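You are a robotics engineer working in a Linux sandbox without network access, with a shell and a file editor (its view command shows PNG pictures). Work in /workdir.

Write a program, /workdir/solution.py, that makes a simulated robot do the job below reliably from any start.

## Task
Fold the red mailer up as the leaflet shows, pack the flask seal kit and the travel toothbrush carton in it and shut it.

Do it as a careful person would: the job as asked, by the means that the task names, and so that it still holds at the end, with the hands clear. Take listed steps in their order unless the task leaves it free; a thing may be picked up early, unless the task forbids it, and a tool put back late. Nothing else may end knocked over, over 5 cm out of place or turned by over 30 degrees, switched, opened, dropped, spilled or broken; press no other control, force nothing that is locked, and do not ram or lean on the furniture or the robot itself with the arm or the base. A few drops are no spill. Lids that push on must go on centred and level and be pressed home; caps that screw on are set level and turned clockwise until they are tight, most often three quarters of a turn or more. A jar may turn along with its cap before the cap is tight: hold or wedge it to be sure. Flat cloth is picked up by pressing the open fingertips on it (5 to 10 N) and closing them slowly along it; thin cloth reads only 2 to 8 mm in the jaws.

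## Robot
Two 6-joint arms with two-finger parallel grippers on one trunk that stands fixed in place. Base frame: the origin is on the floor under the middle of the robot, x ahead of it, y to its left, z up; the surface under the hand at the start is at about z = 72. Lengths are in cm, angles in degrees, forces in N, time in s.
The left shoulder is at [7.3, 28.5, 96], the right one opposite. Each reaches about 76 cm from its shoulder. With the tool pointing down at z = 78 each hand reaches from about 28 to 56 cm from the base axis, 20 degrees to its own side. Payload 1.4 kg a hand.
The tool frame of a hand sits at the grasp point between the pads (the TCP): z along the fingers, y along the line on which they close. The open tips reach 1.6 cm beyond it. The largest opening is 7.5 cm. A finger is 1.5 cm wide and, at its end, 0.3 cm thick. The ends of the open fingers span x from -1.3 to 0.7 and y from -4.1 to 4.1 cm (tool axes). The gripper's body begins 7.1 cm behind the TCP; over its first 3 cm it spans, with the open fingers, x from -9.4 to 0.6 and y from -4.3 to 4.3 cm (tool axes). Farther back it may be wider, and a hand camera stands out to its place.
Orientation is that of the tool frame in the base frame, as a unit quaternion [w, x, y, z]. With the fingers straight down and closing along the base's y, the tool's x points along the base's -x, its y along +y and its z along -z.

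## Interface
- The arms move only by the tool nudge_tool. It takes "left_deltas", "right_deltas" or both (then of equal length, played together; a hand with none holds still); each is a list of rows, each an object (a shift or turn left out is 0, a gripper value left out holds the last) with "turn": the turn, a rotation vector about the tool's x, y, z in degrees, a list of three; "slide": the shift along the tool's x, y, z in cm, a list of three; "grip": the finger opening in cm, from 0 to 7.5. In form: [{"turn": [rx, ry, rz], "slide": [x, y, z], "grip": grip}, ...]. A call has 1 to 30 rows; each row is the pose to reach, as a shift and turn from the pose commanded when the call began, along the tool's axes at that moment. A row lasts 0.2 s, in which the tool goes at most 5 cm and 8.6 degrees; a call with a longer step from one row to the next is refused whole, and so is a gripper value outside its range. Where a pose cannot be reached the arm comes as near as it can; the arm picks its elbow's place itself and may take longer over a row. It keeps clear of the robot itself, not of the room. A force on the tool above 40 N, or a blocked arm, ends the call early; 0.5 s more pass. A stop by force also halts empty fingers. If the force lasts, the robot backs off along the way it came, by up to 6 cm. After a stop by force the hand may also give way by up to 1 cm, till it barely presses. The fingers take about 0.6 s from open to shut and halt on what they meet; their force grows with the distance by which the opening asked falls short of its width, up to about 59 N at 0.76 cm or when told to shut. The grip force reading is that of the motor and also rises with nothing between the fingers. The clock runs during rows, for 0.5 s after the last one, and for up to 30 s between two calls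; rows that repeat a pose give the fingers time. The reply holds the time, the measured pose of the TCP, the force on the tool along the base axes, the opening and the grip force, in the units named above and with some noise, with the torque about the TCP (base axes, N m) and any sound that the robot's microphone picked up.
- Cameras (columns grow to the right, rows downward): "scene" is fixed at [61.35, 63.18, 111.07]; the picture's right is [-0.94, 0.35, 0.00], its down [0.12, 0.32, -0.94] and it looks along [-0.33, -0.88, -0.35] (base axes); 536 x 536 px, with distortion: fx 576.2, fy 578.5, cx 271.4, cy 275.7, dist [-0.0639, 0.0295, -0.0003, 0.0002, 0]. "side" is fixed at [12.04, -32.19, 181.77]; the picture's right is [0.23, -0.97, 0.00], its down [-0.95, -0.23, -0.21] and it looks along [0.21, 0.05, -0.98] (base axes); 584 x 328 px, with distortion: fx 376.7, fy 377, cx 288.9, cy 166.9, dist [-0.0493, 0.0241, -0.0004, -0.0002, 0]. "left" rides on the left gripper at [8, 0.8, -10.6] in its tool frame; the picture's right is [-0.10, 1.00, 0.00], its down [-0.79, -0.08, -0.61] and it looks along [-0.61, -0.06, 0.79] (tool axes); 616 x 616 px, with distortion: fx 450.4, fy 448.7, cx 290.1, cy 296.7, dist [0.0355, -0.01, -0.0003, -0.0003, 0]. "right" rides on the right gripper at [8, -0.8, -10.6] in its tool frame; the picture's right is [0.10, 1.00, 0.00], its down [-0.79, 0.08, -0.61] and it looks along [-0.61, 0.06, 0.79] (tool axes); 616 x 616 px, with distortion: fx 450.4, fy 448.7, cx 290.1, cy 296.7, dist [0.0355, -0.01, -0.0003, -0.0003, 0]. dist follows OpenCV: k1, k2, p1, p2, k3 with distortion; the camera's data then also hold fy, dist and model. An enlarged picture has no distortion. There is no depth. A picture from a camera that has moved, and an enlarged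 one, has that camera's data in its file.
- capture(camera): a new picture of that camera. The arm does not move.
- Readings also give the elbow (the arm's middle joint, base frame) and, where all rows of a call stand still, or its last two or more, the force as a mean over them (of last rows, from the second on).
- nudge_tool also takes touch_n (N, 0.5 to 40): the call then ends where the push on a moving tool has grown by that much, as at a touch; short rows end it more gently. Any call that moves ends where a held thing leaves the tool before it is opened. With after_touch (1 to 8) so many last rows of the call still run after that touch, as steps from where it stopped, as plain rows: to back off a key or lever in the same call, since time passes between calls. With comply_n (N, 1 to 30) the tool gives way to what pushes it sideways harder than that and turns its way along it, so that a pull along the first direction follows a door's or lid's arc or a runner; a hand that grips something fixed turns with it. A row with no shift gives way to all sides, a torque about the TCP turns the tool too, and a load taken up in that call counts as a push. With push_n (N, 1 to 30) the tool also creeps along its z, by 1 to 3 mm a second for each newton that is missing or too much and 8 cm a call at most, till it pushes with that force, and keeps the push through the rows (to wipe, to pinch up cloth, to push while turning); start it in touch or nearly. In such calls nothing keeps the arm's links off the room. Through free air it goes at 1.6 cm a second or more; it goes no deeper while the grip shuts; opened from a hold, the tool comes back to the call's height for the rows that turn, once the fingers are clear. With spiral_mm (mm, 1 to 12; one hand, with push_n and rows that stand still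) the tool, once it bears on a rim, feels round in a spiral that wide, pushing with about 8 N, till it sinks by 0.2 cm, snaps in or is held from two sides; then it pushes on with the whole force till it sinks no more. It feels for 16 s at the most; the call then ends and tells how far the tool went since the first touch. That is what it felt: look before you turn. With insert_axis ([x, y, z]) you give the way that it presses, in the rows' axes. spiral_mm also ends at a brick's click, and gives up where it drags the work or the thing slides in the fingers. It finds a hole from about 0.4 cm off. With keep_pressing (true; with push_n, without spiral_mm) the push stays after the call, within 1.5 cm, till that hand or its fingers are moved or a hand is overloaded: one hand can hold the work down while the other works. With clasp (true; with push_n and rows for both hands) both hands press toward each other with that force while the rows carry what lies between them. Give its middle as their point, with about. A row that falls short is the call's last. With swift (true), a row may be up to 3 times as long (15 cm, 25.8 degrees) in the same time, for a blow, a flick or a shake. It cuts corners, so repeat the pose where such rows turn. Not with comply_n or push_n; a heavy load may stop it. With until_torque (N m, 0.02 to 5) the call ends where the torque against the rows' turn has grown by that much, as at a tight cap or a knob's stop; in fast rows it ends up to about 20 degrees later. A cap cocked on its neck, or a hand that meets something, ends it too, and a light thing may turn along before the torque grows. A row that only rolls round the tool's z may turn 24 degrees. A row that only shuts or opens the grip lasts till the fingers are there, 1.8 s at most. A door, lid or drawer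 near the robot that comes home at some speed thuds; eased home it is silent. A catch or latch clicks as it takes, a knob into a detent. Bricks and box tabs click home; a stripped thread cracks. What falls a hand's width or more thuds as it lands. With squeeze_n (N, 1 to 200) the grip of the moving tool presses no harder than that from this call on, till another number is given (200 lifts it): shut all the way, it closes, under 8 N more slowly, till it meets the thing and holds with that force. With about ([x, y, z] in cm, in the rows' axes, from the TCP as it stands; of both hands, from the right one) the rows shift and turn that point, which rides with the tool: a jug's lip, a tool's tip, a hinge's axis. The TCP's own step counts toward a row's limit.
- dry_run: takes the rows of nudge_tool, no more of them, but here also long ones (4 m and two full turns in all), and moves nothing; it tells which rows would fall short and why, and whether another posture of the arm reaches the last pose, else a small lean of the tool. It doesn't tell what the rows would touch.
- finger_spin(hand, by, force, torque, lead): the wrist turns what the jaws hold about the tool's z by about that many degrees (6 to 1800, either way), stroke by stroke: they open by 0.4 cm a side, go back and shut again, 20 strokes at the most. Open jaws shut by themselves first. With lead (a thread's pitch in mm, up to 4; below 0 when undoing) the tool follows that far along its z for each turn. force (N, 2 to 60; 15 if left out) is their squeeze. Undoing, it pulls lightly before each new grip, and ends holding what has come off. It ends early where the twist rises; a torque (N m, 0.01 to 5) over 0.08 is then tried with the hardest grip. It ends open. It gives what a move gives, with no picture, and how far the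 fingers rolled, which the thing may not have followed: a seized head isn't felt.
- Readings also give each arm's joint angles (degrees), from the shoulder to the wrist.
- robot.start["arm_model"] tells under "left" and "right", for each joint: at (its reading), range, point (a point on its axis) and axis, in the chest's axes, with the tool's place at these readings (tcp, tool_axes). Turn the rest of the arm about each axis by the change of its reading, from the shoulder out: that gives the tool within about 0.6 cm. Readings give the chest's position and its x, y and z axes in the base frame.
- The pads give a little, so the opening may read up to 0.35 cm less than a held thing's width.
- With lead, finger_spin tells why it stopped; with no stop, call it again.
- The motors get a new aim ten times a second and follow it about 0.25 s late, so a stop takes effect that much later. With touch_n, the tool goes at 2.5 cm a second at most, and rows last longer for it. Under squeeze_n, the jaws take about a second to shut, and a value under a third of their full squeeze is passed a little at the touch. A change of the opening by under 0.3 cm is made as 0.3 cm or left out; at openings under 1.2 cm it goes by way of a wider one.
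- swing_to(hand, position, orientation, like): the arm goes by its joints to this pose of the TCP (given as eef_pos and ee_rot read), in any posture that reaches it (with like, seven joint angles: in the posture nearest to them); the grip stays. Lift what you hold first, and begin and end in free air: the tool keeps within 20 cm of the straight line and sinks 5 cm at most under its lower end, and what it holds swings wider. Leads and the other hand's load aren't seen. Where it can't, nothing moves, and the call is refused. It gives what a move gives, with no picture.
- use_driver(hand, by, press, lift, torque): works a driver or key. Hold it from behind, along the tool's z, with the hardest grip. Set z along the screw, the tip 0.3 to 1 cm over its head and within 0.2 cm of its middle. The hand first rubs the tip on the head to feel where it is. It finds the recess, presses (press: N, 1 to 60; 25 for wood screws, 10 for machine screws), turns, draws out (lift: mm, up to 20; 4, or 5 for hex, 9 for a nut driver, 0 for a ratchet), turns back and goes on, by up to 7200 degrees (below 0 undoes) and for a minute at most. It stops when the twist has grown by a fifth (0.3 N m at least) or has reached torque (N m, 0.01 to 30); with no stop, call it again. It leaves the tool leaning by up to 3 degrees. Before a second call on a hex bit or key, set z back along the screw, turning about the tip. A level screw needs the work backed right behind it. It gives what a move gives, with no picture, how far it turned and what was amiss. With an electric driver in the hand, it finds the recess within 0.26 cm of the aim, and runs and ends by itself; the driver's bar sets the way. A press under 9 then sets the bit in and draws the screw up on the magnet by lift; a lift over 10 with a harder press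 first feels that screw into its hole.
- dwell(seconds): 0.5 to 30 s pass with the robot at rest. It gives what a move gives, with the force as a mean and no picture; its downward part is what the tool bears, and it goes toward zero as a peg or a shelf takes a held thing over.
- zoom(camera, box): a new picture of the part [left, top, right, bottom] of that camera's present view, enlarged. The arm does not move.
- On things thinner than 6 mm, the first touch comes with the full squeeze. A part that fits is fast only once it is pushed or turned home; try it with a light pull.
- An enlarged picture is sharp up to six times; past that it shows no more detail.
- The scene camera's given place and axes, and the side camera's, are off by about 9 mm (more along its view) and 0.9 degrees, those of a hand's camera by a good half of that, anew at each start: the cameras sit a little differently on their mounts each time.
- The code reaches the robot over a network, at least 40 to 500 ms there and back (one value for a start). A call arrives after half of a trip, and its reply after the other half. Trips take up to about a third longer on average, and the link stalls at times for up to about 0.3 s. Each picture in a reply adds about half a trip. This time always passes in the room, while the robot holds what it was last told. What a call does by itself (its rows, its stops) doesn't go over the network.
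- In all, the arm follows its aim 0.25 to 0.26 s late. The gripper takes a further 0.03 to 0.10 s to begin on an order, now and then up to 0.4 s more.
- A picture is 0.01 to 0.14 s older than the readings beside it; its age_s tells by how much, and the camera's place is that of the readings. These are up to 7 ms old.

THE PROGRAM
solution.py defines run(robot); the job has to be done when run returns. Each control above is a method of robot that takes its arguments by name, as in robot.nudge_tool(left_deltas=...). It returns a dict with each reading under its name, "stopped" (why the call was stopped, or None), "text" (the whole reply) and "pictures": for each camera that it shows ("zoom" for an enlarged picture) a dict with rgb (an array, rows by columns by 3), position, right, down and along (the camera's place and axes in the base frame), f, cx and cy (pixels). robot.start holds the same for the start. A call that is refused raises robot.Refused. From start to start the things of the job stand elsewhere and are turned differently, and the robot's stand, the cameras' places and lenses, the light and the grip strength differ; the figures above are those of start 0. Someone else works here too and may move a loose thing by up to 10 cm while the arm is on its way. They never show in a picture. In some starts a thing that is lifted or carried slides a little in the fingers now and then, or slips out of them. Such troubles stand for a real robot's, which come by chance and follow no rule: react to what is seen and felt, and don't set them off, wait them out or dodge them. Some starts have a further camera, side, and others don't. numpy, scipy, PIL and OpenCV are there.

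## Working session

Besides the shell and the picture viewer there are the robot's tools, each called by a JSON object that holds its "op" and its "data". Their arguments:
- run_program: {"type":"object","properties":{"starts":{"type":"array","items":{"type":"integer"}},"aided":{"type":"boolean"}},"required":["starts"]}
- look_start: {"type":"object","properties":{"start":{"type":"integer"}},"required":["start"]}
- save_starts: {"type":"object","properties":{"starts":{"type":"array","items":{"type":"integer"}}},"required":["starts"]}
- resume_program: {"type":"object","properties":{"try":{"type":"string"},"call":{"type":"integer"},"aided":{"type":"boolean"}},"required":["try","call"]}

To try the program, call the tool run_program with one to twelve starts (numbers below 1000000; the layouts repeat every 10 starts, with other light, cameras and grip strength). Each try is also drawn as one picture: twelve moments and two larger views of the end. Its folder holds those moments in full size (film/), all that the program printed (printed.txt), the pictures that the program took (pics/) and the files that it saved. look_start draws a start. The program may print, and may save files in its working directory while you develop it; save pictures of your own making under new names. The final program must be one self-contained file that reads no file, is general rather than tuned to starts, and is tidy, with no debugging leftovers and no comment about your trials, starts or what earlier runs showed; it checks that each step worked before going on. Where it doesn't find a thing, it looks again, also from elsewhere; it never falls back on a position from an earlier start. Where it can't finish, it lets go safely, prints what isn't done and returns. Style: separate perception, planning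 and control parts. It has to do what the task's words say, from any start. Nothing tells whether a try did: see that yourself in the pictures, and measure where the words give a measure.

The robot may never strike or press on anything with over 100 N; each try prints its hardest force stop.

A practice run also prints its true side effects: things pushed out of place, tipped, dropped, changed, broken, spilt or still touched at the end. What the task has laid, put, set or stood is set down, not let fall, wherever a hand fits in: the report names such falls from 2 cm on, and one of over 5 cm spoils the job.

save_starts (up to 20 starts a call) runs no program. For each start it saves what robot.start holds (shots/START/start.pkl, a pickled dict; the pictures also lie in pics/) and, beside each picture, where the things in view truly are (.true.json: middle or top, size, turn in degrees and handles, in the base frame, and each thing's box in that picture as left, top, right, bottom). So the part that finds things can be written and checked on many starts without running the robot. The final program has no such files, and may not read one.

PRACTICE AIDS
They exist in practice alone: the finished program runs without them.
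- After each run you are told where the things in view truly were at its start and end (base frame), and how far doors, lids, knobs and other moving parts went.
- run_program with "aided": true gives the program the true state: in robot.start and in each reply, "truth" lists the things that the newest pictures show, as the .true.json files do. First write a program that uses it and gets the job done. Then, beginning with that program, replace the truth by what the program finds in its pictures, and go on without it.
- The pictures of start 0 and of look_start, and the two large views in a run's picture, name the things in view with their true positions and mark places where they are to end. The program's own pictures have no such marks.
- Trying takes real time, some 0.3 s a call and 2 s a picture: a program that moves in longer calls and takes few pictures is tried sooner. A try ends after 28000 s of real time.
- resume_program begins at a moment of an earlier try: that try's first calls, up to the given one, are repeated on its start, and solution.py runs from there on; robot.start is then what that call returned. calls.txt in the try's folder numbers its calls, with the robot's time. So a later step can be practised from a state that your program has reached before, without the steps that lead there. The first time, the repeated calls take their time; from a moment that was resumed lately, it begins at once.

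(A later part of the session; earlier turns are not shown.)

```bash
cd /workdir; cat src/e_plan.py; cat dev/z_dev.py; cat dev/mk; cat dev/t_look.py; cat dev/rl.py
```

```text
# ===========================================================================
# Planning: what the arms must keep clear of, and ways through it
# ===========================================================================

Step = namedtuple('Step', 'pose grip push', defaults=(None, None))


def box_gap(points, centre, size):
    """Distance of points from a box that is square to their axes."""
    return np.linalg.norm(np.maximum(np.abs(points - centre) - np.multiply(size, 0.5), 0), axis=-1)


class Room:
    """The things on the table as last seen."""

    KEEP_OUT = (((0, 0, 75), (34.4, 108, 30)), ((-4, 0, 110), (20, 30, 60)), ((85, -60, 85), (50, 84, 40)))

    def __init__(self):
        self.mailer = None
        self.items = {}
        self.table_x = 32.0

    def gaps(self, points):
        """Distance of the points from each thing."""
        result = {'table': points[..., 2] - TABLE_Z}
        for i, (centre, size) in enumerate(self.KEEP_OUT):
            result['zone%d' % i] = box_gap(points, centre, size)
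        for name, item in self.items.items():
            result[name] = box_gap(apply(inv(item.pose), points), 0, item.size)
        if self.mailer is not None:
            result.update(self.mailer.gaps(points))
        return result

    def clearance(self, arm, T, opening, other=None, skip=()):
        """The least gap between the arm and anything else, at each of the stacked poses T."""
        centres = arm.balls(T, opening)
        least = (np.min([g for name, g in self.gaps(centres).items() if name not in skip], 0) - BALL_RADII).min(-1)
        if other is not None:
            least = np.minimum(least, arms_gap(centres, other.balls(other.pose, other.opening)) - ARMS_APART)
        return least


ARMS_APART = 1.0


def arms_gap(centres, others):
    a, b = centres[..., COARSE, :], others[..., COARSE, :]
    d = np.linalg.norm(a[..., :, None, :] - b[..., None, :, :], axis=-1)
    return (d - BALL_RADII[COARSE, None] - BALL_RADII[COARSE]).min((-1, -2))


COARSE = np.flatnonzero((BALL_RADII > 0.5) | (BALL_DEPTH > 1))
JOINT_REACH = np.array([0.8, 0.8, 0.7, 0.5, 0.4, 0.2])


def plan_transit(room, arm, other, goal, opening, berth=2.0):
    """Poses that lead the arm to the goal through free air, found by two trees that grow in joint space."""
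    kin = arm.kin
    ends = [kin.solve(arm.aim), kin.solve(goal)]
    end_poses = kin.chain(ends)[0]
    end_gaps = room.clearance(arm, end_poses, opening, other)
    least_margin = min(3.0, arm.margin(end_poses).min() - 0.5)

    def length(a, b):
        return np.abs(a - b) @ JOINT_REACH

    def line(a, b, step):
        return np.linspace(a, b, int(length(a, b) / step) + 2)[1:]

    def free(a, b):
        q = line(a, b, 2.0)
        T = kin.chain(q)[0]
        need = np.min([np.minimum(berth, g - 0.25 + 0.08 * length(q, e)) for g, e in zip(end_gaps, ends)], 0)
        return arm.margin(T).min() >= least_margin and (room.clearance(arm, T, opening, other) >= need).all()

    def search():
        rng = np.random.default_rng(0)
        trees = [[[ends[0]]], [[ends[1]]]]
        for k in range(600):
            mine, theirs = trees[k % 2], trees[1 - k % 2]
            if k < 8:
                target = kin.solve(shifted(end_poses[k % 2], (6, 12, 20, 28)[k // 2] * unit((-(k // 4) / 2, 0, 1))))
            else:
                target = ends[0] + rng.uniform(-0.1, 1.1, 6) * (ends[1] - ends[0]) + rng.normal(0, 22, 6)
            branch = min(mine, key=lambda path: length(path[-1], target))
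            target = branch[-1] + (target - branch[-1]) * min(1, 40 / (length(branch[-1], target) + 1e-6))
            if not free(branch[-1], target):
                continue
            mine.append(branch + [target])
            for far in sorted(theirs, key=lambda path: length(path[-1], target))[:3]:
                if free(target, far[-1]):
                    return (mine[-1] + far[::-1])[::1 - 2 * (k % 2)]
        raise Trouble('no free way for the %s arm' % arm.name)

    path = ends if free(*ends) else search()
    i = 0
    while i < len(path) - 2:
        j = next(j for j in range(len(path) - 1, i, -1) if j == i + 1 or free(path[i], path[j]))
        path, i = path[:i + 1] + path[j:], i + 1
    return list(kin.chain(np.concatenate([line(a, b, 5.0) for a, b in zip(path, path[1:])]))[0][:-1]) + [goal]


# ---- development harness: logs truth beside the estimates, and saves what each look had
import pickle, time, traceback, sys
def log(*a):
    s = ' '.join(str(np.round(x, 2).tolist()) if isinstance(x, (np.ndarray, float, tuple)) else str(x) for x in a)
    with open('log.txt', 'a') as f: f.write(s + '\n')
NAMES = {'front wall':'front','back wall':'back','lid':'lid','tuck flap':'flap'}
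for _s,_l in (('left','L'),('right','R')):
    for _a,_b in (('front ear','front_ear'),('back ear','back_ear'),('outer wall','outer'),('wall top','top'),('inner wall','inner'),('lid wing','wing')): NAMES[_s+' '+_a]=_b+_l
def short(n): return n.replace('front_ear','fe').replace('back_ear','be').replace('outer','o').replace('inner','i').replace('top','t').replace('wing','w')
def where(): return ' '.join('%s:%d' % (f.name, f.lineno) for f in traceback.extract_tb(sys.exc_info()[2])[-4:])
def caller(): return next((f.name for f in traceback.extract_stack()[::-1] if f.name.startswith('_') and f.name not in ('_track_mailer', '_send', '_anchor', '_run_code', '_run_module_as_main', '_mailer_view')), '')
DEV = dict(n=0, base=0, truth={}, fresh={}, looks=[], gauge=np.eye(4), t=0)
class DevRig(Rig):
    def call(s, control, **kw):
        DEV['n'] += 1
        r = Rig.call(s, control, **kw); DEV['t'] = r.get('t', DEV['t'])
        if control in ('capture', 'zoom'):
            fresh = {t['name']: t for t in r.get('truth') or []}; DEV['truth'].update(fresh); DEV['last'] = fresh
        for l in r['text'].split('\n'):
            if l and not l.startswith(('t:','left_','right_','chest','taken')) and 'joints allow' not in l and 'times; it has' not in l and 'stops so far' not in l and not l.startswith('stopped in'): log('>>', DEV['n'], caller(), l[:200])
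        if r.get('stopped'): log('stopped', r['stopped'][:200])
        return r
    def picture(s, camera):
        p = Rig.picture(s, camera); p.truth = DEV['last']
        p.record = dict(camera=camera, n=DEV['n'], truth=p.truth, arms=[(a.name, a.errors.values, a.pose, a.opening) for a in s.arms])
        return p
    def play(s, paths, *args, **kw):
        Rig.play(s, paths, *args, **kw)
        g = arms_gap(*[a.balls(a.aim, a.opening) for a in s.arms])
        if g < 1.5: log('   !! arms gap', float(g), caller())
        if DEV.get('verbose') and s.room.mailer is not None and 'go' not in [f.name for f in traceback.extract_stack()[-4:]]:
            B = s.room.mailer.pose
            for a in paths: log('     ', DEV['n'], a.name[0], 'at', np.round(apply(inv(B) @ a.pose, a.point), 1), 'aim', np.round(apply(inv(B) @ a.aim, a.point), 1), 'F', np.round(a.force @ B[:3, :3]).astype(int), 'o', a.opening)
            if SPY and 'settle' not in [f.name for f in traceback.extract_stack()[-4:]]:
                seen = {}
                for c in SPY.split(): s.call('capture', camera=c); seen.update(DEV['last'])
                P, ang, tilt = true_state(seen); old = DEV.setdefault('spied', {})
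                new = {k: a for k, a in ang.items() if abs(a - old.get(k, 0)) > 1.6}; old.update(new); D = inv(B) @ P if P is not None else np.eye(4)
                log('          true', '(%.1f %.1f %.0f)' % (D[0, 3], D[1, 3], bearing(D[0, 0], D[1, 0])), 'tilt%d' % tilt if tilt else '', ' '.join('%s=%.0f' % (short(k), a) for k, a in sorted(new.items())))
def true_state(seen):
    ang = {NAMES.get(n[11:], n): t['now'] for n, t in seen.items() if 'now' in t and n.startswith('red mailer')}
    t = seen.get('red mailer')
    return (None if t is None else DEV['gauge'] @ on_table(*t['centre'][:2], t['yaw'])), ang, (t or {}).get('tilt')
class DevLookout(Lookout):
    def survey(s):
        Lookout.survey(s)
        t = DEV['truth'].get('red mailer'); b = s.room.mailer
        if t: DEV['gauge'] = b.pose @ inv(on_table(*t['centre'][:2], t['yaw'])); log('blank', DEV['cal'], b.x, b.y, b.yaw, 'true', t['centre'], t['yaw'])
        pass
    def item(s, article):
        it = Lookout.item(s, article); t = DEV['truth'].get(article.name)
        if t: log('#%d' % DEV['n'], article.hue, it.pose[:2, 3], 'err', it.pose[:2, 3] - apply(DEV['gauge'], t['centre'])[:2], '%.0f' % (wrap(2 * (bearing(*it.pose[:2, 0]) - t['yaw'] - bearing(*DEV['gauge'][:2, 0]))) / 2), it.size)
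        return it
    def still_there(s, arm, article):
        r = Lookout.still_there(s, arm, article)
        if not r: log('   NOT still there', DEV['n'])
        return r
_track_mailer = track_mailer
def track_mailer(e, pictures, doubts):
    box, v = _track_mailer(e, pictures, doubts)
    seen = {}
    for p in pictures: seen.update(p.truth)
    P, ang, tilt = true_state(seen); txt = ''
    if P is not None:
        D = inv(P) @ box.pose; txt = 'err(%.1f %.1f %.0f)%s' % (D[0, 3], D[1, 3], bearing(D[0, 0], D[1, 0]), ' tilt%d' % tilt if tilt else '')
    show = [k for k in PANELS if k in ang and (k in doubts or abs(box.angles[k] - ang[k]) > 3.5)]
    log('#%d' % DEV['n'], caller(), 'box %.1f %.1f %.0f' % (box.x, box.y, box.yaw), txt, '' if v.sound else 'BAD', ' '.join('%s=%.0f/%.0f' % (short(k), box.angles[k], ang[k]) for k in show))
    DEV['looks'].append(dict(pictures=[p.record for p in pictures], expected=(e.x, e.y, e.yaw, e.angles), doubts=doubts, gauge=DEV['gauge'], got=(box.x, box.y, box.yaw, box.angles), caller=caller()))
    pickle.dump(DEV['looks'], open('looks.pkl', 'wb'))
    return box, v
_calibrate = calibrate
def calibrate(arms, sightings, box):
    r = _calibrate(arms, sightings, box); DEV.setdefault('cal', []).append((len(sightings), round(float(r[2].max()), 1))); return r
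class DevJob(Job):
    def until(s, done, action, tries=3, **doubts):
        def logged(attempt):
            name = getattr(action, 'func', action).__name__; s.save()
            log('==', name, [getattr(a, 'hue', a) for a in getattr(action, 'args', ())], attempt, 'call', DEV['n'], 't', DEV['t'])
            DEV['verbose'] = name in VERBOSE
            DEV['actions'] = DEV.get('actions', 0) + 1
            if DEV['actions'] > ACTIONS: raise StopIteration
            try: action(attempt)
            except Trouble as e: log('TROUBLE', e, where()); raise
            finally: DEV['verbose'] = False
        Job.until(s, done, logged, tries, **doubts)
    def save(s):
        b = s.box
        DEV.setdefault('states', {})[DEV['n']] = dict(box=(b.x, b.y, b.yaw, b.angles), items={k.hue: tuple(v) for k, v in s.room.items.items()}, table_x=s.room.table_x, packed=[tuple(i) for i in s.packed], errors=[a.errors.values for a in s.rig.arms], gauge=DEV['gauge'])
        pickle.dump(DEV['states'], open('states.pkl', 'wb'))
def run(robot):
    first = 0
    if RESUME:
        folder, call, first = RESUME
        import glob
        st = pickle.load(open(glob.glob('/workdir/runs/%s/**/start.pkl' % folder, recursive=True)[0], 'rb'))
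        states = pickle.load(open(glob.glob('/workdir/runs/%s/**/states.pkl' % folder, recursive=True)[0], 'rb'))
        S = states[min(k for k in states if k >= call)]
        now = robot.start; robot.start = st
    job = DevJob(robot, DevRig, DevLookout)
    pickle.dump({k: v for k, v in robot.start.items()}, open('start.pkl', 'wb'))
    if RESUME:
        DEV['n'] = call; DEV['gauge'] = S['gauge']; job.room.mailer = Mailer(*S['box']); job.room.table_x = S['table_x']; job.packed = [Item(*i) for i in S['packed']]
        job.room.items = {a: Item(*S['items'][a.hue]) for a in (KIT, CARTON) if a.hue in S['items']}
        for a, v in zip(job.rig.arms, S['errors']): a.errors = Errors(a.kin, v); a.read(now); a.forget_aim()
    for name, step in job.steps()[first:LAST]:
        try: step()
        except StopIteration: break
        except Trouble as e:
            log('FAILED', name, e, where()); back_off(job.rig); return
    job.save(); log('DONE call', DEV['n'], 't', DEV['t'])
#!/bin/bash
# dev/mk "RESUME=None; LAST=9; VERBOSE=()"
cd /workdir; (cat src/[a-j]_*.py dev/z_dev.py; echo "RESUME=None; LAST=9; VERBOSE=(); SPY=None; ACTIONS=999"; echo "$1") > solution.py; python3 -m py_compile solution.py
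# replay of looks: L = looks(run); pics, expected, truebox = L.load(i)
exec(open('/workdir/dev/t_see.py').read())
NAMES = {'front wall':'front','back wall':'back','lid':'lid','tuck flap':'flap'}
for _s,_l in (('left','L'),('right','R')):
    for _a,_b in (('front ear','front_ear'),('back ear','back_ear'),('outer wall','outer'),('wall top','top'),('inner wall','inner'),('lid wing','wing')): NAMES[_s+' '+_a]=_b+_l
def short(n): return n.replace('front_ear','fe').replace('back_ear','be').replace('outer','o').replace('inner','i').replace('top','t').replace('wing','w')
def rundir(n): return glob.glob('/workdir/runs/%03d_start%s*'%(int(str(n).partition('.')[0]),str(n).partition('.')[2]))[0] if '.' not in str(n) else '/workdir/runs/%03d_start%s'%(int(n.split('.')[0]),n.split('.')[1])
class Run:
    def __init__(s,n):
        s.n=n; s.d=rundir(n); s.start=pickle.load(open(s.d+'/start.pkl','rb'))
        s.looks=pickle.load(open(s.d+'/looks.pkl','rb')) if os.path.exists(s.d+'/looks.pkl') else []
        caps=[int(l.split()[0]) for l in open(s.d+'/calls.txt') if l.split()[-1] in('capture','zoom')]
        fs=[f for f in sorted(glob.glob(s.d+'/pics/*.png'),key=lambda f:int(os.path.basename(f).split('_')[0])) if not os.path.basename(f).startswith('000')]
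        s.files=dict(zip(caps[::-1],fs[::-1])); s.arms=[Arm('left',s.start),Arm('right',s.start)]
    def data(s,n):
        f=s.files[n]; c=json.load(open(f[:-4]+'.json')); c['rgb']=cv2.imread(f)[:,:,::-1].copy(); return c
    def picture(s,r):
        for a,(name,v,P,o) in zip(s.arms,r['arms']): a.errors=Errors(a.kin,v); a.pose=P; a.opening=o
        d=s.data(r['n']); p=Picture(d,s.arms,r['camera']); p.rgb=d['rgb']; p.truth=r['truth']; p.n=r['n']; return p
    def index(s,n): return next(i for i,l in enumerate(s.looks) if l['pictures'][-1]['n']>=n)
    def load(s,i):
        l=s.looks[i]; pics=[s.picture(r) for r in l['pictures']]; seen={}
        for p in pics: seen.update(p.truth)
        ang={NAMES.get(n[11:],n):t['now'] for n,t in seen.items() if 'now' in t and n.startswith('red mailer')}
        e=Mailer(*l['expected']); t=seen.get('red mailer'); tb=None
        if t:
            P=l['gauge']@on_table(*t['centre'][:2],t['yaw']); tb=Mailer(P[0,3],P[1,3],bearing(P[0,0],P[1,0]),{**e.angles,**ang}); tb.known=ang
        return pics,e,l['doubts'],Mailer(*l['got']),tb
def bright(rgb): return np.clip(255*(rgb/255.)**0.75,0,255).astype(np.uint8)
def misfit_image(p,box):
    model,scale=silhouette(box,p),p.scale(box.pose[:3,3])
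    _,labels=cv2.connectedComponents(opened(p.red,1).astype(np.uint8)); att=np.isin(labels,labels[model&(labels>0)])
    bad=opened(att&~model|model&p.light,0.3*scale)
    im=bright(p.rgb); im[p.hidden]=im[p.hidden]//2+np.uint8([0,0,90]); im[bad]=(255,255,0); return wire(p,box,im)
def restore(run,call):
    r=Run(run); S=pickle.load(open(r.d+'/states.pkl','rb')); S=S[min(k for k in S if k>=call)]
    room=Room(); room.mailer=Mailer(*S['box']); room.table_x=S['table_x']; room.items={a:Item(*S['items'][a.hue]) for a in (KIT,CARTON) if a.hue in S['items']}
    for a,v in zip(r.arms,S['errors']): a.recalibrate(Errors(a.kin,v))
    return r,room,r.arms[0],r.arms[1]
def put(arm,T,opening=None):
    arm.pose=arm.aim=T; arm.q=arm.wanted=arm.errors.readings(T)
    if opening is not None: arm.opening=opening
def part(i): return 'f%.0f'%(1.6-BALL_DEPTH[i]) if i<FINGERS else ('cam' if FINGERS+20<=i<FINGERS+26 else 'palm' if i<FINGERS+20 else 'load' if i<FINGERS+31 else 'arm%d'%(i-FINGERS-31))
def near(room,arm,T,op,n=3,skip=0):
    C=arm.balls(T,op); far=np.flatnonzero(BALL_DEPTH<1.6-skip); G={k:(g-BALL_RADII)[far] for k,g in room.gaps(C).items()}
    return 'm%.0f '%arm.margin(T)+' '.join('%s:%.1f(%s)'%(k,g,part(far[i])) for g,k,i in sorted((g.min(),k,g.argmin()) for k,g in G.items())[:n])
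def apart(a,Ta,oa,b,Tb,ob):
    A,B=a.balls(Ta,oa),b.balls(Tb,ob); d=np.linalg.norm(A[:,None]-B[None],axis=-1)-BALL_RADII[:,None]-BALL_RADII; i,j=np.unravel_index(d.argmin(),d.shape); return '%.1f(%s-%s)'%(d.min(),part(i),part(j))
exec(open('/workdir/dev/t_look.py').read())
# re-run the looks of runs: rl.py run[:call,call] ...
for arg in sys.argv[1:]:
    n,_,calls=arg.partition(':'); r=Run(n)
    for i in ([r.index(int(c)) for c in calls.split(',')] if calls else range(len(r.looks))):
        pics,e,d,got,tb=r.load(i); t0=time.time(); box,v=track_mailer(e,pics,d); dt=time.time()-t0
        m=np.concatenate([np.abs(match_edges(box,p,3).distances)<2.5 for p in pics]); mf=np.sum([misfit(box,p) for p in pics],0)
        D=inv(tb.pose)@box.pose if tb else np.eye(4)
        print(n,pics[-1].n,r.looks[i]['caller'][:11],'err(%.2f %.2f %.1f)'%(D[0,3],D[1,3],bearing(D[0,0],D[1,0])),'ok' if v.sound else 'BAD','%d/%d'%(m.sum(),len(m)),'bare%.0f stray%.0f'%tuple(mf),'%.1fs'%dt,' '.join('%s=%.0f/%.0f'%(short(k),box.angles[k],tb.known[k]) for k in PANELS if tb and k in tb.known and (k in d or abs(box.angles[k]-tb.known[k])>3.5)))
```

```bash
cd /workdir; cat src/a_geom.py src/b_robot.py | sed -n 1,330p
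```

```text
import itertools
import math
import re
from collections import namedtuple
from contextlib import suppress
from functools import partial

import cv2
import numpy as np
from scipy.optimize import least_squares
from scipy.spatial.transform import Rotation

TABLE_Z = 72.0
UP = np.array([0.0, 0.0, 1.0])


class Trouble(Exception):
    """A step that could not be done."""


# ===========================================================================
# Geometry (cm and degrees; poses are 4 x 4 matrices, single or stacked)
# ===========================================================================

def sind(deg):
    return np.sin(np.radians(deg))


def cosd(deg):
    return np.cos(np.radians(deg))


def bearing(x, y):
    return np.degrees(np.arctan2(y, x))


def wrap(deg):
    return (deg + 180.0) % 360.0 - 180.0


def unit(v):
    v = np.asarray(v, float)
    return v / np.linalg.norm(v, axis=-1, keepdims=True)


def rot(axis, deg):
    x, y, z = unit(axis)
    K = np.array([[0, -z, y], [z, 0, -x], [-y, x, 0]])
    a = np.radians(np.asarray(deg, float))[..., None, None]
    return np.eye(3) + np.sin(a) * K + (1 - np.cos(a)) * (K @ K)


def rotvec(R):
    return Rotation.from_matrix(R).as_rotvec(degrees=True)


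def from_rotvec(v):
    return Rotation.from_rotvec(np.array(v, float), degrees=True).as_matrix()


def pose(R=np.eye(3), p=(0, 0, 0)):
    R, p = np.asarray(R, float), np.asarray(p, float)
    T = np.zeros(np.broadcast_shapes(R.shape[:-2], p.shape[:-1]) + (4, 4))
    T[..., :3, :3], T[..., :3, 3], T[..., 3, 3] = R, p, 1
    return T


def inv(T):
    R = T[..., :3, :3].swapaxes(-1, -2)
    return pose(R, -(R @ T[..., :3, 3:])[..., 0])


def apply(T, P):
    P = np.asarray(P, float)
    if P.ndim == 1:
        return T[..., :3, :3] @ P + T[..., :3, 3]
    return P @ T[..., :3, :3].swapaxes(-1, -2) + T[..., None, :3, 3]


def turn_about(point, axis, deg):
    R = rot(axis, deg)
    point = np.asarray(point, float)
    return pose(R, point - R @ point)


def shifted(T, d):
    return pose(T[..., :3, :3], T[..., :3, 3] + np.asarray(d, float))


def on_table(x, y, yaw):
    return pose(rot(UP, yaw), (x, y, TABLE_Z))


def blend(A, B, s, point=(0, 0, 0)):
    """The pose part of the way from A to B, with the given point of it moving in a straight line."""
    R = A[:3, :3] @ from_rotvec(s * rotvec(A[:3, :3].T @ B[:3, :3]))
    return pose(R, (1 - s) * apply(A, point) + s * apply(B, point) - R @ np.asarray(point, float))


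def gap(A, B):
    """Distance and angle between two poses."""
    return (float(np.linalg.norm(A[:3, 3] - B[:3, 3])),
            float(np.linalg.norm(rotvec(A[:3, :3].T @ B[:3, :3]))))


def nearest_rotation(M):
    u, _, vt = np.linalg.svd(np.asarray(M, float))
    return u @ vt


def hand(lean_x, lean_y, camera):
    """Tool axes: fingers down with the camera toward a bearing, then the wrist leant toward +x and +y."""
    return from_rotvec((-lean_y, lean_x, 0)) @ rot(UP, camera) @ np.diag([1.0, -1.0, -1.0])


def placed(R, point, target):
    """The pose with axes R that has its own `point` at `target`."""
    return pose(R, np.asarray(target, float) - R @ np.asarray(point, float))


# ===========================================================================
# The robot: kinematics, the errors of its readings, and its bulk
# ===========================================================================

TIP = np.array([-0.2, 0.0, 1.6])
FULL_OPEN = 7.5
JOINT_STIFFNESS = np.array([80.0, 80.0, 80.0, 13.0, 12.0, 13.0])
JOINT_STICTION = np.array([0.17, 0.42, 0.28, 0.25, 0.28, 0.22])


class Kinematics:
    """One arm: shoulder yaw, three pitches, wrist yaw and roll, from the robot's own description."""

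    def __init__(self, model, chest):
        keep = [0, 1, 3, 4, 5, 6]
        self.at = np.array(model['at'], float)[keep]
        self.range = np.array(model['range'], float)[keep]
        self.point = np.array(model['point'], float)[keep] + chest
        self.axis = unit(np.array(model['axis'], float)[keep])
        self.tool = pose(nearest_rotation(np.transpose(model['tool_axes'])), np.add(model['tcp'], chest))
        T, p, axes = self.chain([0, 0, 90, 0, 90, 0])
        centre = np.array([p[4, 0], p[0, 1], p[5, 2]])
        self.sense = np.sign(axes[0, 2])
        self.wrist = apply(inv(T), centre) * (1, 0, 1)
        self.shoulder = (p[1, 0] - p[0, 0], p[1, 2])
        self.links = (p[2, 2] - p[1, 2], np.linalg.norm(p[3] - p[2]), centre[0] - p[3, 0])
        self.crook = bearing(p[3, 0] - p[2, 0], p[3, 2] - p[2, 2])

    def chain(self, q):
        """Tool pose, and each joint's point and axis, at the joint angles q."""
        q = np.asarray(q, float)
        T = pose(p=np.zeros(q.shape[:-1] + (3,)))
        points, axes = [], []
        for i in range(6):
            points.append(apply(T, self.point[i]))
            axes.append(T[..., :3, :3] @ self.axis[i])
            T = T @ turn_about(self.point[i], self.axis[i], q[..., i] - self.at[i])
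        return T @ self.tool, np.stack(points, -2), np.stack(axes, -2)

    def solve(self, T):
        """Joint angles for a tool pose; beyond the arm's length the elbow comes out of its range."""
        upper, fore, last = self.links
        d = apply(T, self.wrist) - self.point[0]
        yaw = bearing(d[..., 0], d[..., 1])
        R = rot(UP, -yaw) @ T[..., :3, :3]
        x, z = R[..., 0], R[..., 2]
        pitch = bearing(z[..., 0], -z[..., 2])
        out = np.hypot(d[..., 0], d[..., 1]) - self.shoulder[0] - last * cosd(pitch)
        up = d[..., 2] + self.point[0, 2] - self.shoulder[1] + last * sind(pitch)
        c = (out ** 2 + up ** 2 - upper ** 2 - fore ** 2) / (2 * upper * fore)
        bend = np.degrees(np.arccos(np.clip(c, -1, 1)))
        shoulder = 90 - bearing(out, up) - bearing(upper + fore * cosd(bend), fore * sind(bend))
        elbow = bend + self.crook - 100 * np.maximum(c - 1, 0)
        x0 = np.stack([-sind(pitch), 0 * pitch, -cosd(pitch)], -1)
        roll = bearing((x * x0).sum(-1), (x * np.cross(z, x0)).sum(-1))
        swing = np.degrees(np.arcsin(np.clip(-z[..., 1], -1, 1)))
        return np.stack([self.sense * yaw, shoulder, elbow, wrap(pitch - shoulder - elbow + 90),
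                         90 + self.sense * swing, self.sense * roll], -1)

    def margin(self, q):
        """Degrees left to the nearest end of a joint; a nearly straight elbow counts as one."""
        low = np.maximum(self.range[:, 0], (-180, -180, self.crook + 12, -180, 12, -180))
        high = np.minimum(self.range[:, 1], (180, 180, 180, 180, 168, 180))
        return np.minimum(q - low, high - q).min(-1)

    def gravity(self, q):
        """Rough torque of the arm's own weight on each joint (N m)."""
        T, points, axes = self.chain(q)
        torque = np.zeros(np.shape(q))
        for mass, centre, joint in ((1.5, points[..., 1:3, :].mean(-2), 1), (1.0, points[..., 2:4, :].mean(-2), 2),
                                    (0.4, points[..., 4, :], 3), (1.0, apply(T, (-4.3, 0, -10)), 5)):
            moment = (np.cross(centre[..., None, :] - points, -0.0981 * mass * UP) * axes).sum(-1)
            torque[..., :joint + 1] += moment[..., :joint + 1]
        return torque


class Errors:
    """How an arm truly lies against its readings: joint offsets, sag, its base and its camera's mount."""

    SPREAD = np.array([1.0, 1.0, 1.0, 3.5, 2.0, 2.0] + [0.35, 0.35, 0.7] + [0.5] * 3
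                      + [0.01, 0.1, 0.1, 0.3, 0.3, 0.3] + [0.8] * 3 + [1.5, 0.4, 0.4])

    def __init__(self, kin, values=None):
        self.kin = kin
        self.values = np.zeros(24) if values is None else np.asarray(values, float)
        v = self.values
        self.offset, self.sag = v[:6], v[12:18]
        self.mount = pose(from_rotvec(v[9:12]), v[6:9])
        R = from_rotvec(v[18:21])
        self.base = pose(R, v[21:24] + kin.point[0] - R @ kin.point[0])

    def true_joints(self, q):
        return q + self.offset + self.sag * self.kin.gravity(q)

    def true_pose(self, q):
        return self.base @ self.kin.chain(self.true_joints(q))[0]

    def readings(self, T):
        """The joint readings at which the tool truly has the pose T."""
        q = self.kin.solve(inv(self.base) @ T)
        return q - self.offset - self.sag * self.kin.gravity(q - self.offset)


def _finger_balls():
    """Balls [x, y, z, radius] that fill a finger whose pad lies in the plane y = 0."""
    balls = []
    for z, back, thick in ((1.38, -0.9, 0.3), (0.9, -1.3, 0.4), (0.3, -1.8, 0.55), (-0.4, -2.3, 0.75),
                           (-1.3, -3.0, 1.05), (-2.4, -4.0, 1.5), (-3.7, -5.7, 2.1), (-5.6, -9.4, 2.7)):
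        r = max(thick / 2, 0.2)
        count = max(2, math.ceil((0.55 - back - 2 * r) / (1.8 * r)) + 1)
        balls += [(x, thick / 2, z, r) for x in np.linspace(back + r, 0.55 - r, count)]
    return np.array(balls)


def _palm_balls():
    balls = [(x, y, -8.5, 1.5) for x in (-8.0, -5.6, -3.2, -0.8) for y in (-2.9, -1.0, 1.0, 2.9)]
    balls += [(-4.3, 0, z, 3.1) for z in (-11.5, -14.0, -16.5, -19.0)]
    balls += [(x, 0.15 * x, -11.5, 1.0) for x in (0.0, 1.6, 3.2, 4.8, 6.4)]
    return np.array(balls + [(8.6, 1.3, -11.2, 1.9)])


FINGER_BALLS, PALM_BALLS = _finger_balls(), _palm_balls()
FINGERS = 2 * len(FINGER_BALLS)
NO_LOAD = np.tile((-4.3, 0.0, -12.0), (5, 1))
ARM_RADII = [4.2, 4.5, 5.5, 5.2, 4.6, 4.2, 4.0, 3.8, 3.8, 3.2, 3.2, 3.0]
BALL_RADII = np.r_[FINGER_BALLS[:, 3], FINGER_BALLS[:, 3], PALM_BALLS[:, 3], [1.5] * len(NO_LOAD), ARM_RADII]
BALL_DEPTH = np.r_[FINGER_BALLS[:, 2], FINGER_BALLS[:, 2], np.full(len(BALL_RADII) - FINGERS, -10.0)]


def finger_centres(opening):
    finger = FINGER_BALLS[:, :3] + np.multiply.outer(opening, (0, 0.5, 0))[..., None, :]
    return np.concatenate([finger, finger * (1, -1, 1)], -2)


def resting(R, opening, point, target):
    """The pose with axes R that has `point` over the target and its lowest fingertip at the target's height."""
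    T = placed(R, point, target)
    lowest = (apply(T, finger_centres(opening))[:, 2] - BALL_RADII[:FINGERS]).min()
    return shifted(T, (target[2] - lowest) * UP)


def camera_pose(picture):
    return pose(nearest_rotation(np.column_stack([picture[axis] for axis in ('right', 'down', 'along')])),
                picture['position'])


class Arm:
    """What is known of one arm: where it is, and what it was last told."""

    def __init__(self, name, start):
        self.name = name
        self.side = 1 if name == 'left' else -1
        self.kin = Kinematics(start['arm_model'][name], np.array(start['chest position'], float))
        self.errors = Errors(self.kin)
        self.load = NO_LOAD
        self.read(start)
        self.forget_aim()
        self.mount = inv(self.raw) @ camera_pose(start['pictures'][name])

    def read(self, reply):
        w, x, y, z = reply[self.name + '_ee_rot']
        self.raw = pose(Rotation.from_quat((x, y, z, w)).as_matrix(), reply[self.name + '_eef_pos'])
        self.q = self.kin.solve(self.raw)
        self.pose = self.errors.true_pose(self.q)
        self.force = np.array(reply.get(self.name + '_mean force', reply[self.name + '_wrist_force']))
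        self.opening = reply[self.name + '_grip_width']
        self.squeeze = reply[self.name + '_finger_force']

    def forget_aim(self):
        self.sent, self.aim = self.raw, self.pose
        self.push, self.point, self.grip = np.zeros(3), TIP, self.opening
        self.wanted, self.lead = self.q, np.zeros(6)

    def recalibrate(self, errors):
        self.errors = errors
        self.pose, self.aim = errors.true_pose(self.q), errors.true_pose(self.wanted)

    def miss(self):
        """How far the working point is from where it should be."""
        return np.linalg.norm(apply(self.aim, self.point) - apply(self.pose, self.point))

    def camera(self, T):
        return T @ self.mount @ self.errors.mount

    def margin(self, T):
        return self.kin.margin(self.errors.readings(T))

    def order(self, T, push):
        """The next pose to ask for, so that the soft, sticky arm gets to the true pose T and exerts `push`."""
        q = self.errors.readings(T)
        self.lead = np.clip(self.lead + 2.5 * (q - self.wanted), -JOINT_STICTION, JOINT_STICTION)
        self.wanted = q
        _, points, axes = self.kin.chain(q + self.errors.offset)
        torque = np.cross(axes, apply(T, self.point) - points) @ push / 100
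        q = q + self.lead + np.degrees(torque / JOINT_STIFFNESS)
        return self.kin.chain(np.clip(q, self.kin.range[:, 0] + 1, self.kin.range[:, 1] - 1))[0]

    def balls(self, T, opening):
        """Centres of the balls that fill the fingers, hand, load and arm (radii: BALL_RADII)."""
        _, points, _ = self.kin.chain(self.kin.solve(T))
        shoulder, elbow, pitch = (points[..., joint, :] for joint in (1, 2, 3))
        centre = apply(T, self.kin.wrist)
        out = unit(points[..., 4, :] - centre)
        arm = [shoulder + s * (elbow - shoulder) for s in (0.6, 0.8)]
        arm += [elbow + s * (pitch - elbow) for s in np.linspace(0, 1, 7)]
        arm += [centre + 5 * out, centre + 8 * out, (pitch + centre + 7 * out) / 2]
        fingers = apply(T, finger_centres(np.broadcast_to(opening, T.shape[:-2])))
        palm = apply(T, np.concatenate([PALM_BALLS[:, :3] * (1, self.side, 1), self.load]))
        return np.concatenate([fingers, palm, np.stack(arm, -2)], -2)
```

```bash
cd /workdir; dev/lv 076 | tail -70; ls runs | tail -5; ls start0 start0/pics
```

```text
--- 062_start4
sightings 19 misses [0.4, 1.1, 0.6, 0.9, 0.8, 0.6, 0.7, 0.4, 0.9, 1.4, 0.6, 0.7, 0.5, 0.3, 0.9, 0.5, 0.6, 0.9, 1.0]
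blank 46.24 5.59 -102.74 true [45.6, 6.1, 72.1] -102.0
cal left [0.12, -1.18, 0.49, -5.55, -1.01, 0.65, 0.25, -0.2, 1.2, -0.03, 0.56, 0.22, 0.0, 0.11, 0.01, 0.51, 0.34, 0.0, 0.17, -0.72, -0.07, -1.42, 0.04, 0.06]
cal right [-0.49, -0.06, -0.06, 2.16, -0.64, -2.28, -0.26, 0.13, 0.38, -0.24, 0.08, 0.02, -0.0, 0.03, 0.11, 0.39, 0.16, -0.0, -0.11, -0.66, -0.31, 1.42, -0.04, -0.27]
#55 green [56.9, 39.73] err [-0.37, 0.18] 1 [7.5, 5.2, 1.8]
#72 purple [53.1, -22.14] err [0.23, -0.04] 3 [12.5, 3.2, 1.8]
#89 _run_code box 46.2 5.6 -103 err(-0.01 -0.02 -0.1) mis0.0 
== _drag [] 0 call 89 t 206.4
#103 _run_code box 44.9 8.9 -175 err(0.03 -0.04 0.6) mis0.0 
== _drag [] 1 call 103 t 255.6
#115 _run_code box 43.4 8.7 178 err(-0.05 -0.05 0.6) mis0.0 
== _loosen [] 0 call 115 t 288.4
#140 _run_code box 43.4 8.7 178 err(-0.03 -0.10 0.5) tilt9 mis0.0 front=24/24 back=9/9
== _raise_back [] 0 call 140 t 343.9
#146 _raise_back box 43.4 9.2 177 err(0.03 -0.45 -0.7) mis0.0 
>> 151 _raise_back the left forearm leant on something, up to 9 N
>> 152 _raise_back the left forearm leant on something, up to 8 N
>> 153 _raise_back the left forearm leant on something, up to 9 N
#159 _run_code box 43.4 8.8 178 err(-0.04 -0.09 0.5) mis0.0 back=80/80 beR=-4/-1 beL=-2/-1
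== _raise_front [] 0 call 159 t 411.7
#167 _raise_front box 44.0 8.0 178 err(-0.64 0.68 0.7) mis8.4 
#181 _run_code box 43.3 8.7 178 err(0.14 0.07 0.7) mis0.0 front=72/81 feR=-2/-1 feL=-1/-1
== _turn [] 0 call 181 t 485.8
#197 _run_code box 41.6 1.9 -105 err(-0.02 0.00 0.3) mis0.5 
== _turn [] 1 call 197 t 524.8
#211 _run_code box 40.8 0.0 -90 err(0.03 -0.05 1.0) mis1.6 
== _fold_ear [1, 'back'] 0 call 211 t 556.6
#220 _fold_ear box 40.8 -0.3 -90 err(0.31 -0.02 0.4) mis22.4 
#233 _run_code box 40.9 -0.1 -90 err(0.06 -0.02 0.8) mis11.6 back=60/61 beR=79/81
#237 _run_code box 40.9 -0.1 -90 err(0.06 -0.04 0.9) mis25.9 beR=79/81
FAILED folding the ears in the mailer does not look as it should fold_ears:1764 until:2053 until:1562 mailer:1414
072_start4
073_start4
074_start4
075_start4
076_start4
start0:
pics

start0/pics:
000_left.json
000_left.png
000_right.json
000_right.png
000_scene.json
000_scene.png
000_side.json
000_side.png
```

```bash
cd /workdir; cat dev/lv dev/lw; dev/lg 076 | tail -75
```

```text
#!/bin/bash
/workdir/dev/lg $@ | sed 's/^ *//; s/aim \[[^]]*\] //' | awk '/^true/{printf "   %s",$0; next}{printf "\n%s",$0}' | cut -c1-190
#!/bin/bash
/workdir/dev/lg $@ | sed 's/^ *//; s/, / /g' | awk '/^true/{printf "  %s",$0; next}{printf "\n%s",$0}' | cut -c1-150
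--- 062_start4
sightings 19 misses [0.4, 1.1, 0.6, 0.9, 0.8, 0.6, 0.7, 0.4, 0.9, 1.4, 0.6, 0.7, 0.5, 0.3, 0.9, 0.5, 0.6, 0.9, 1.0]
blank 46.24 5.59 -102.74 true [45.6, 6.1, 72.1] -102.0
cal left [0.12, -1.18, 0.49, -5.55, -1.01, 0.65, 0.25, -0.2, 1.2, -0.03, 0.56, 0.22, 0.0, 0.11, 0.01, 0.51, 0.34, 0.0, 0.17, -0.72, -0.07, -1.42, 0.04, 0.06]
cal right [-0.49, -0.06, -0.06, 2.16, -0.64, -2.28, -0.26, 0.13, 0.38, -0.24, 0.08, 0.02, -0.0, 0.03, 0.11, 0.39, 0.16, -0.0, -0.11, -0.66, -0.31, 1.42, -0.04, -0.27]
#55 green [56.9, 39.73] err [-0.37, 0.18] 1 [7.5, 5.2, 1.8]
#72 purple [53.1, -22.14] err [0.23, -0.04] 3 [12.5, 3.2, 1.8]
#89 _run_code box 46.2 5.6 -103 err(-0.01 -0.02 -0.1) mis0.0 
== _drag [] 0 call 89 t 206.4
#103 _run_code box 44.9 8.9 -175 err(0.03 -0.04 0.6) mis0.0 
== _drag [] 1 call 103 t 255.6
#115 _run_code box 43.4 8.7 178 err(-0.05 -0.05 0.6) mis0.0 
== _loosen [] 0 call 115 t 288.4
#140 _run_code box 43.4 8.7 178 err(-0.03 -0.10 0.5) tilt9 mis0.0 front=24/24 back=9/9
== _raise_back [] 0 call 140 t 343.9
#146 _raise_back box 43.4 9.2 177 err(0.03 -0.45 -0.7) mis0.0 
>> 151 _raise_back the left forearm leant on something, up to 9 N
>> 152 _raise_back the left forearm leant on something, up to 8 N
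>> 153 _raise_back the left forearm leant on something, up to 9 N
#159 _run_code box 43.4 8.8 178 err(-0.04 -0.09 0.5) mis0.0 back=80/80 beR=-4/-1 beL=-2/-1
== _raise_front [] 0 call 159 t 411.7
#167 _raise_front box 44.0 8.0 178 err(-0.64 0.68 0.7) mis8.4 
#181 _run_code box 43.3 8.7 178 err(0.14 0.07 0.7) mis0.0 front=72/81 feR=-2/-1 feL=-1/-1
== _turn [] 0 call 181 t 485.8
#197 _run_code box 41.6 1.9 -105 err(-0.02 0.00 0.3) mis0.5 
== _turn [] 1 call 197 t 524.8
#211 _run_code box 40.8 0.0 -90 err(0.03 -0.05 1.0) mis1.6 
== _fold_ear [1, 'back'] 0 call 211 t 556.6
#220 _fold_ear box 40.8 -0.3 -90 err(0.31 -0.02 0.4) mis22.4 
#233 _run_code box 40.9 -0.1 -90 err(0.06 -0.02 0.8) mis11.6 back=60/61 beR=79/81
#237 _run_code box 40.9 -0.1 -90 err(0.06 -0.04 0.9) mis25.9 beR=79/81
FAILED folding the ears in the mailer does not look as it should fold_ears:1764 until:2053 until:1562 mailer:1414
```

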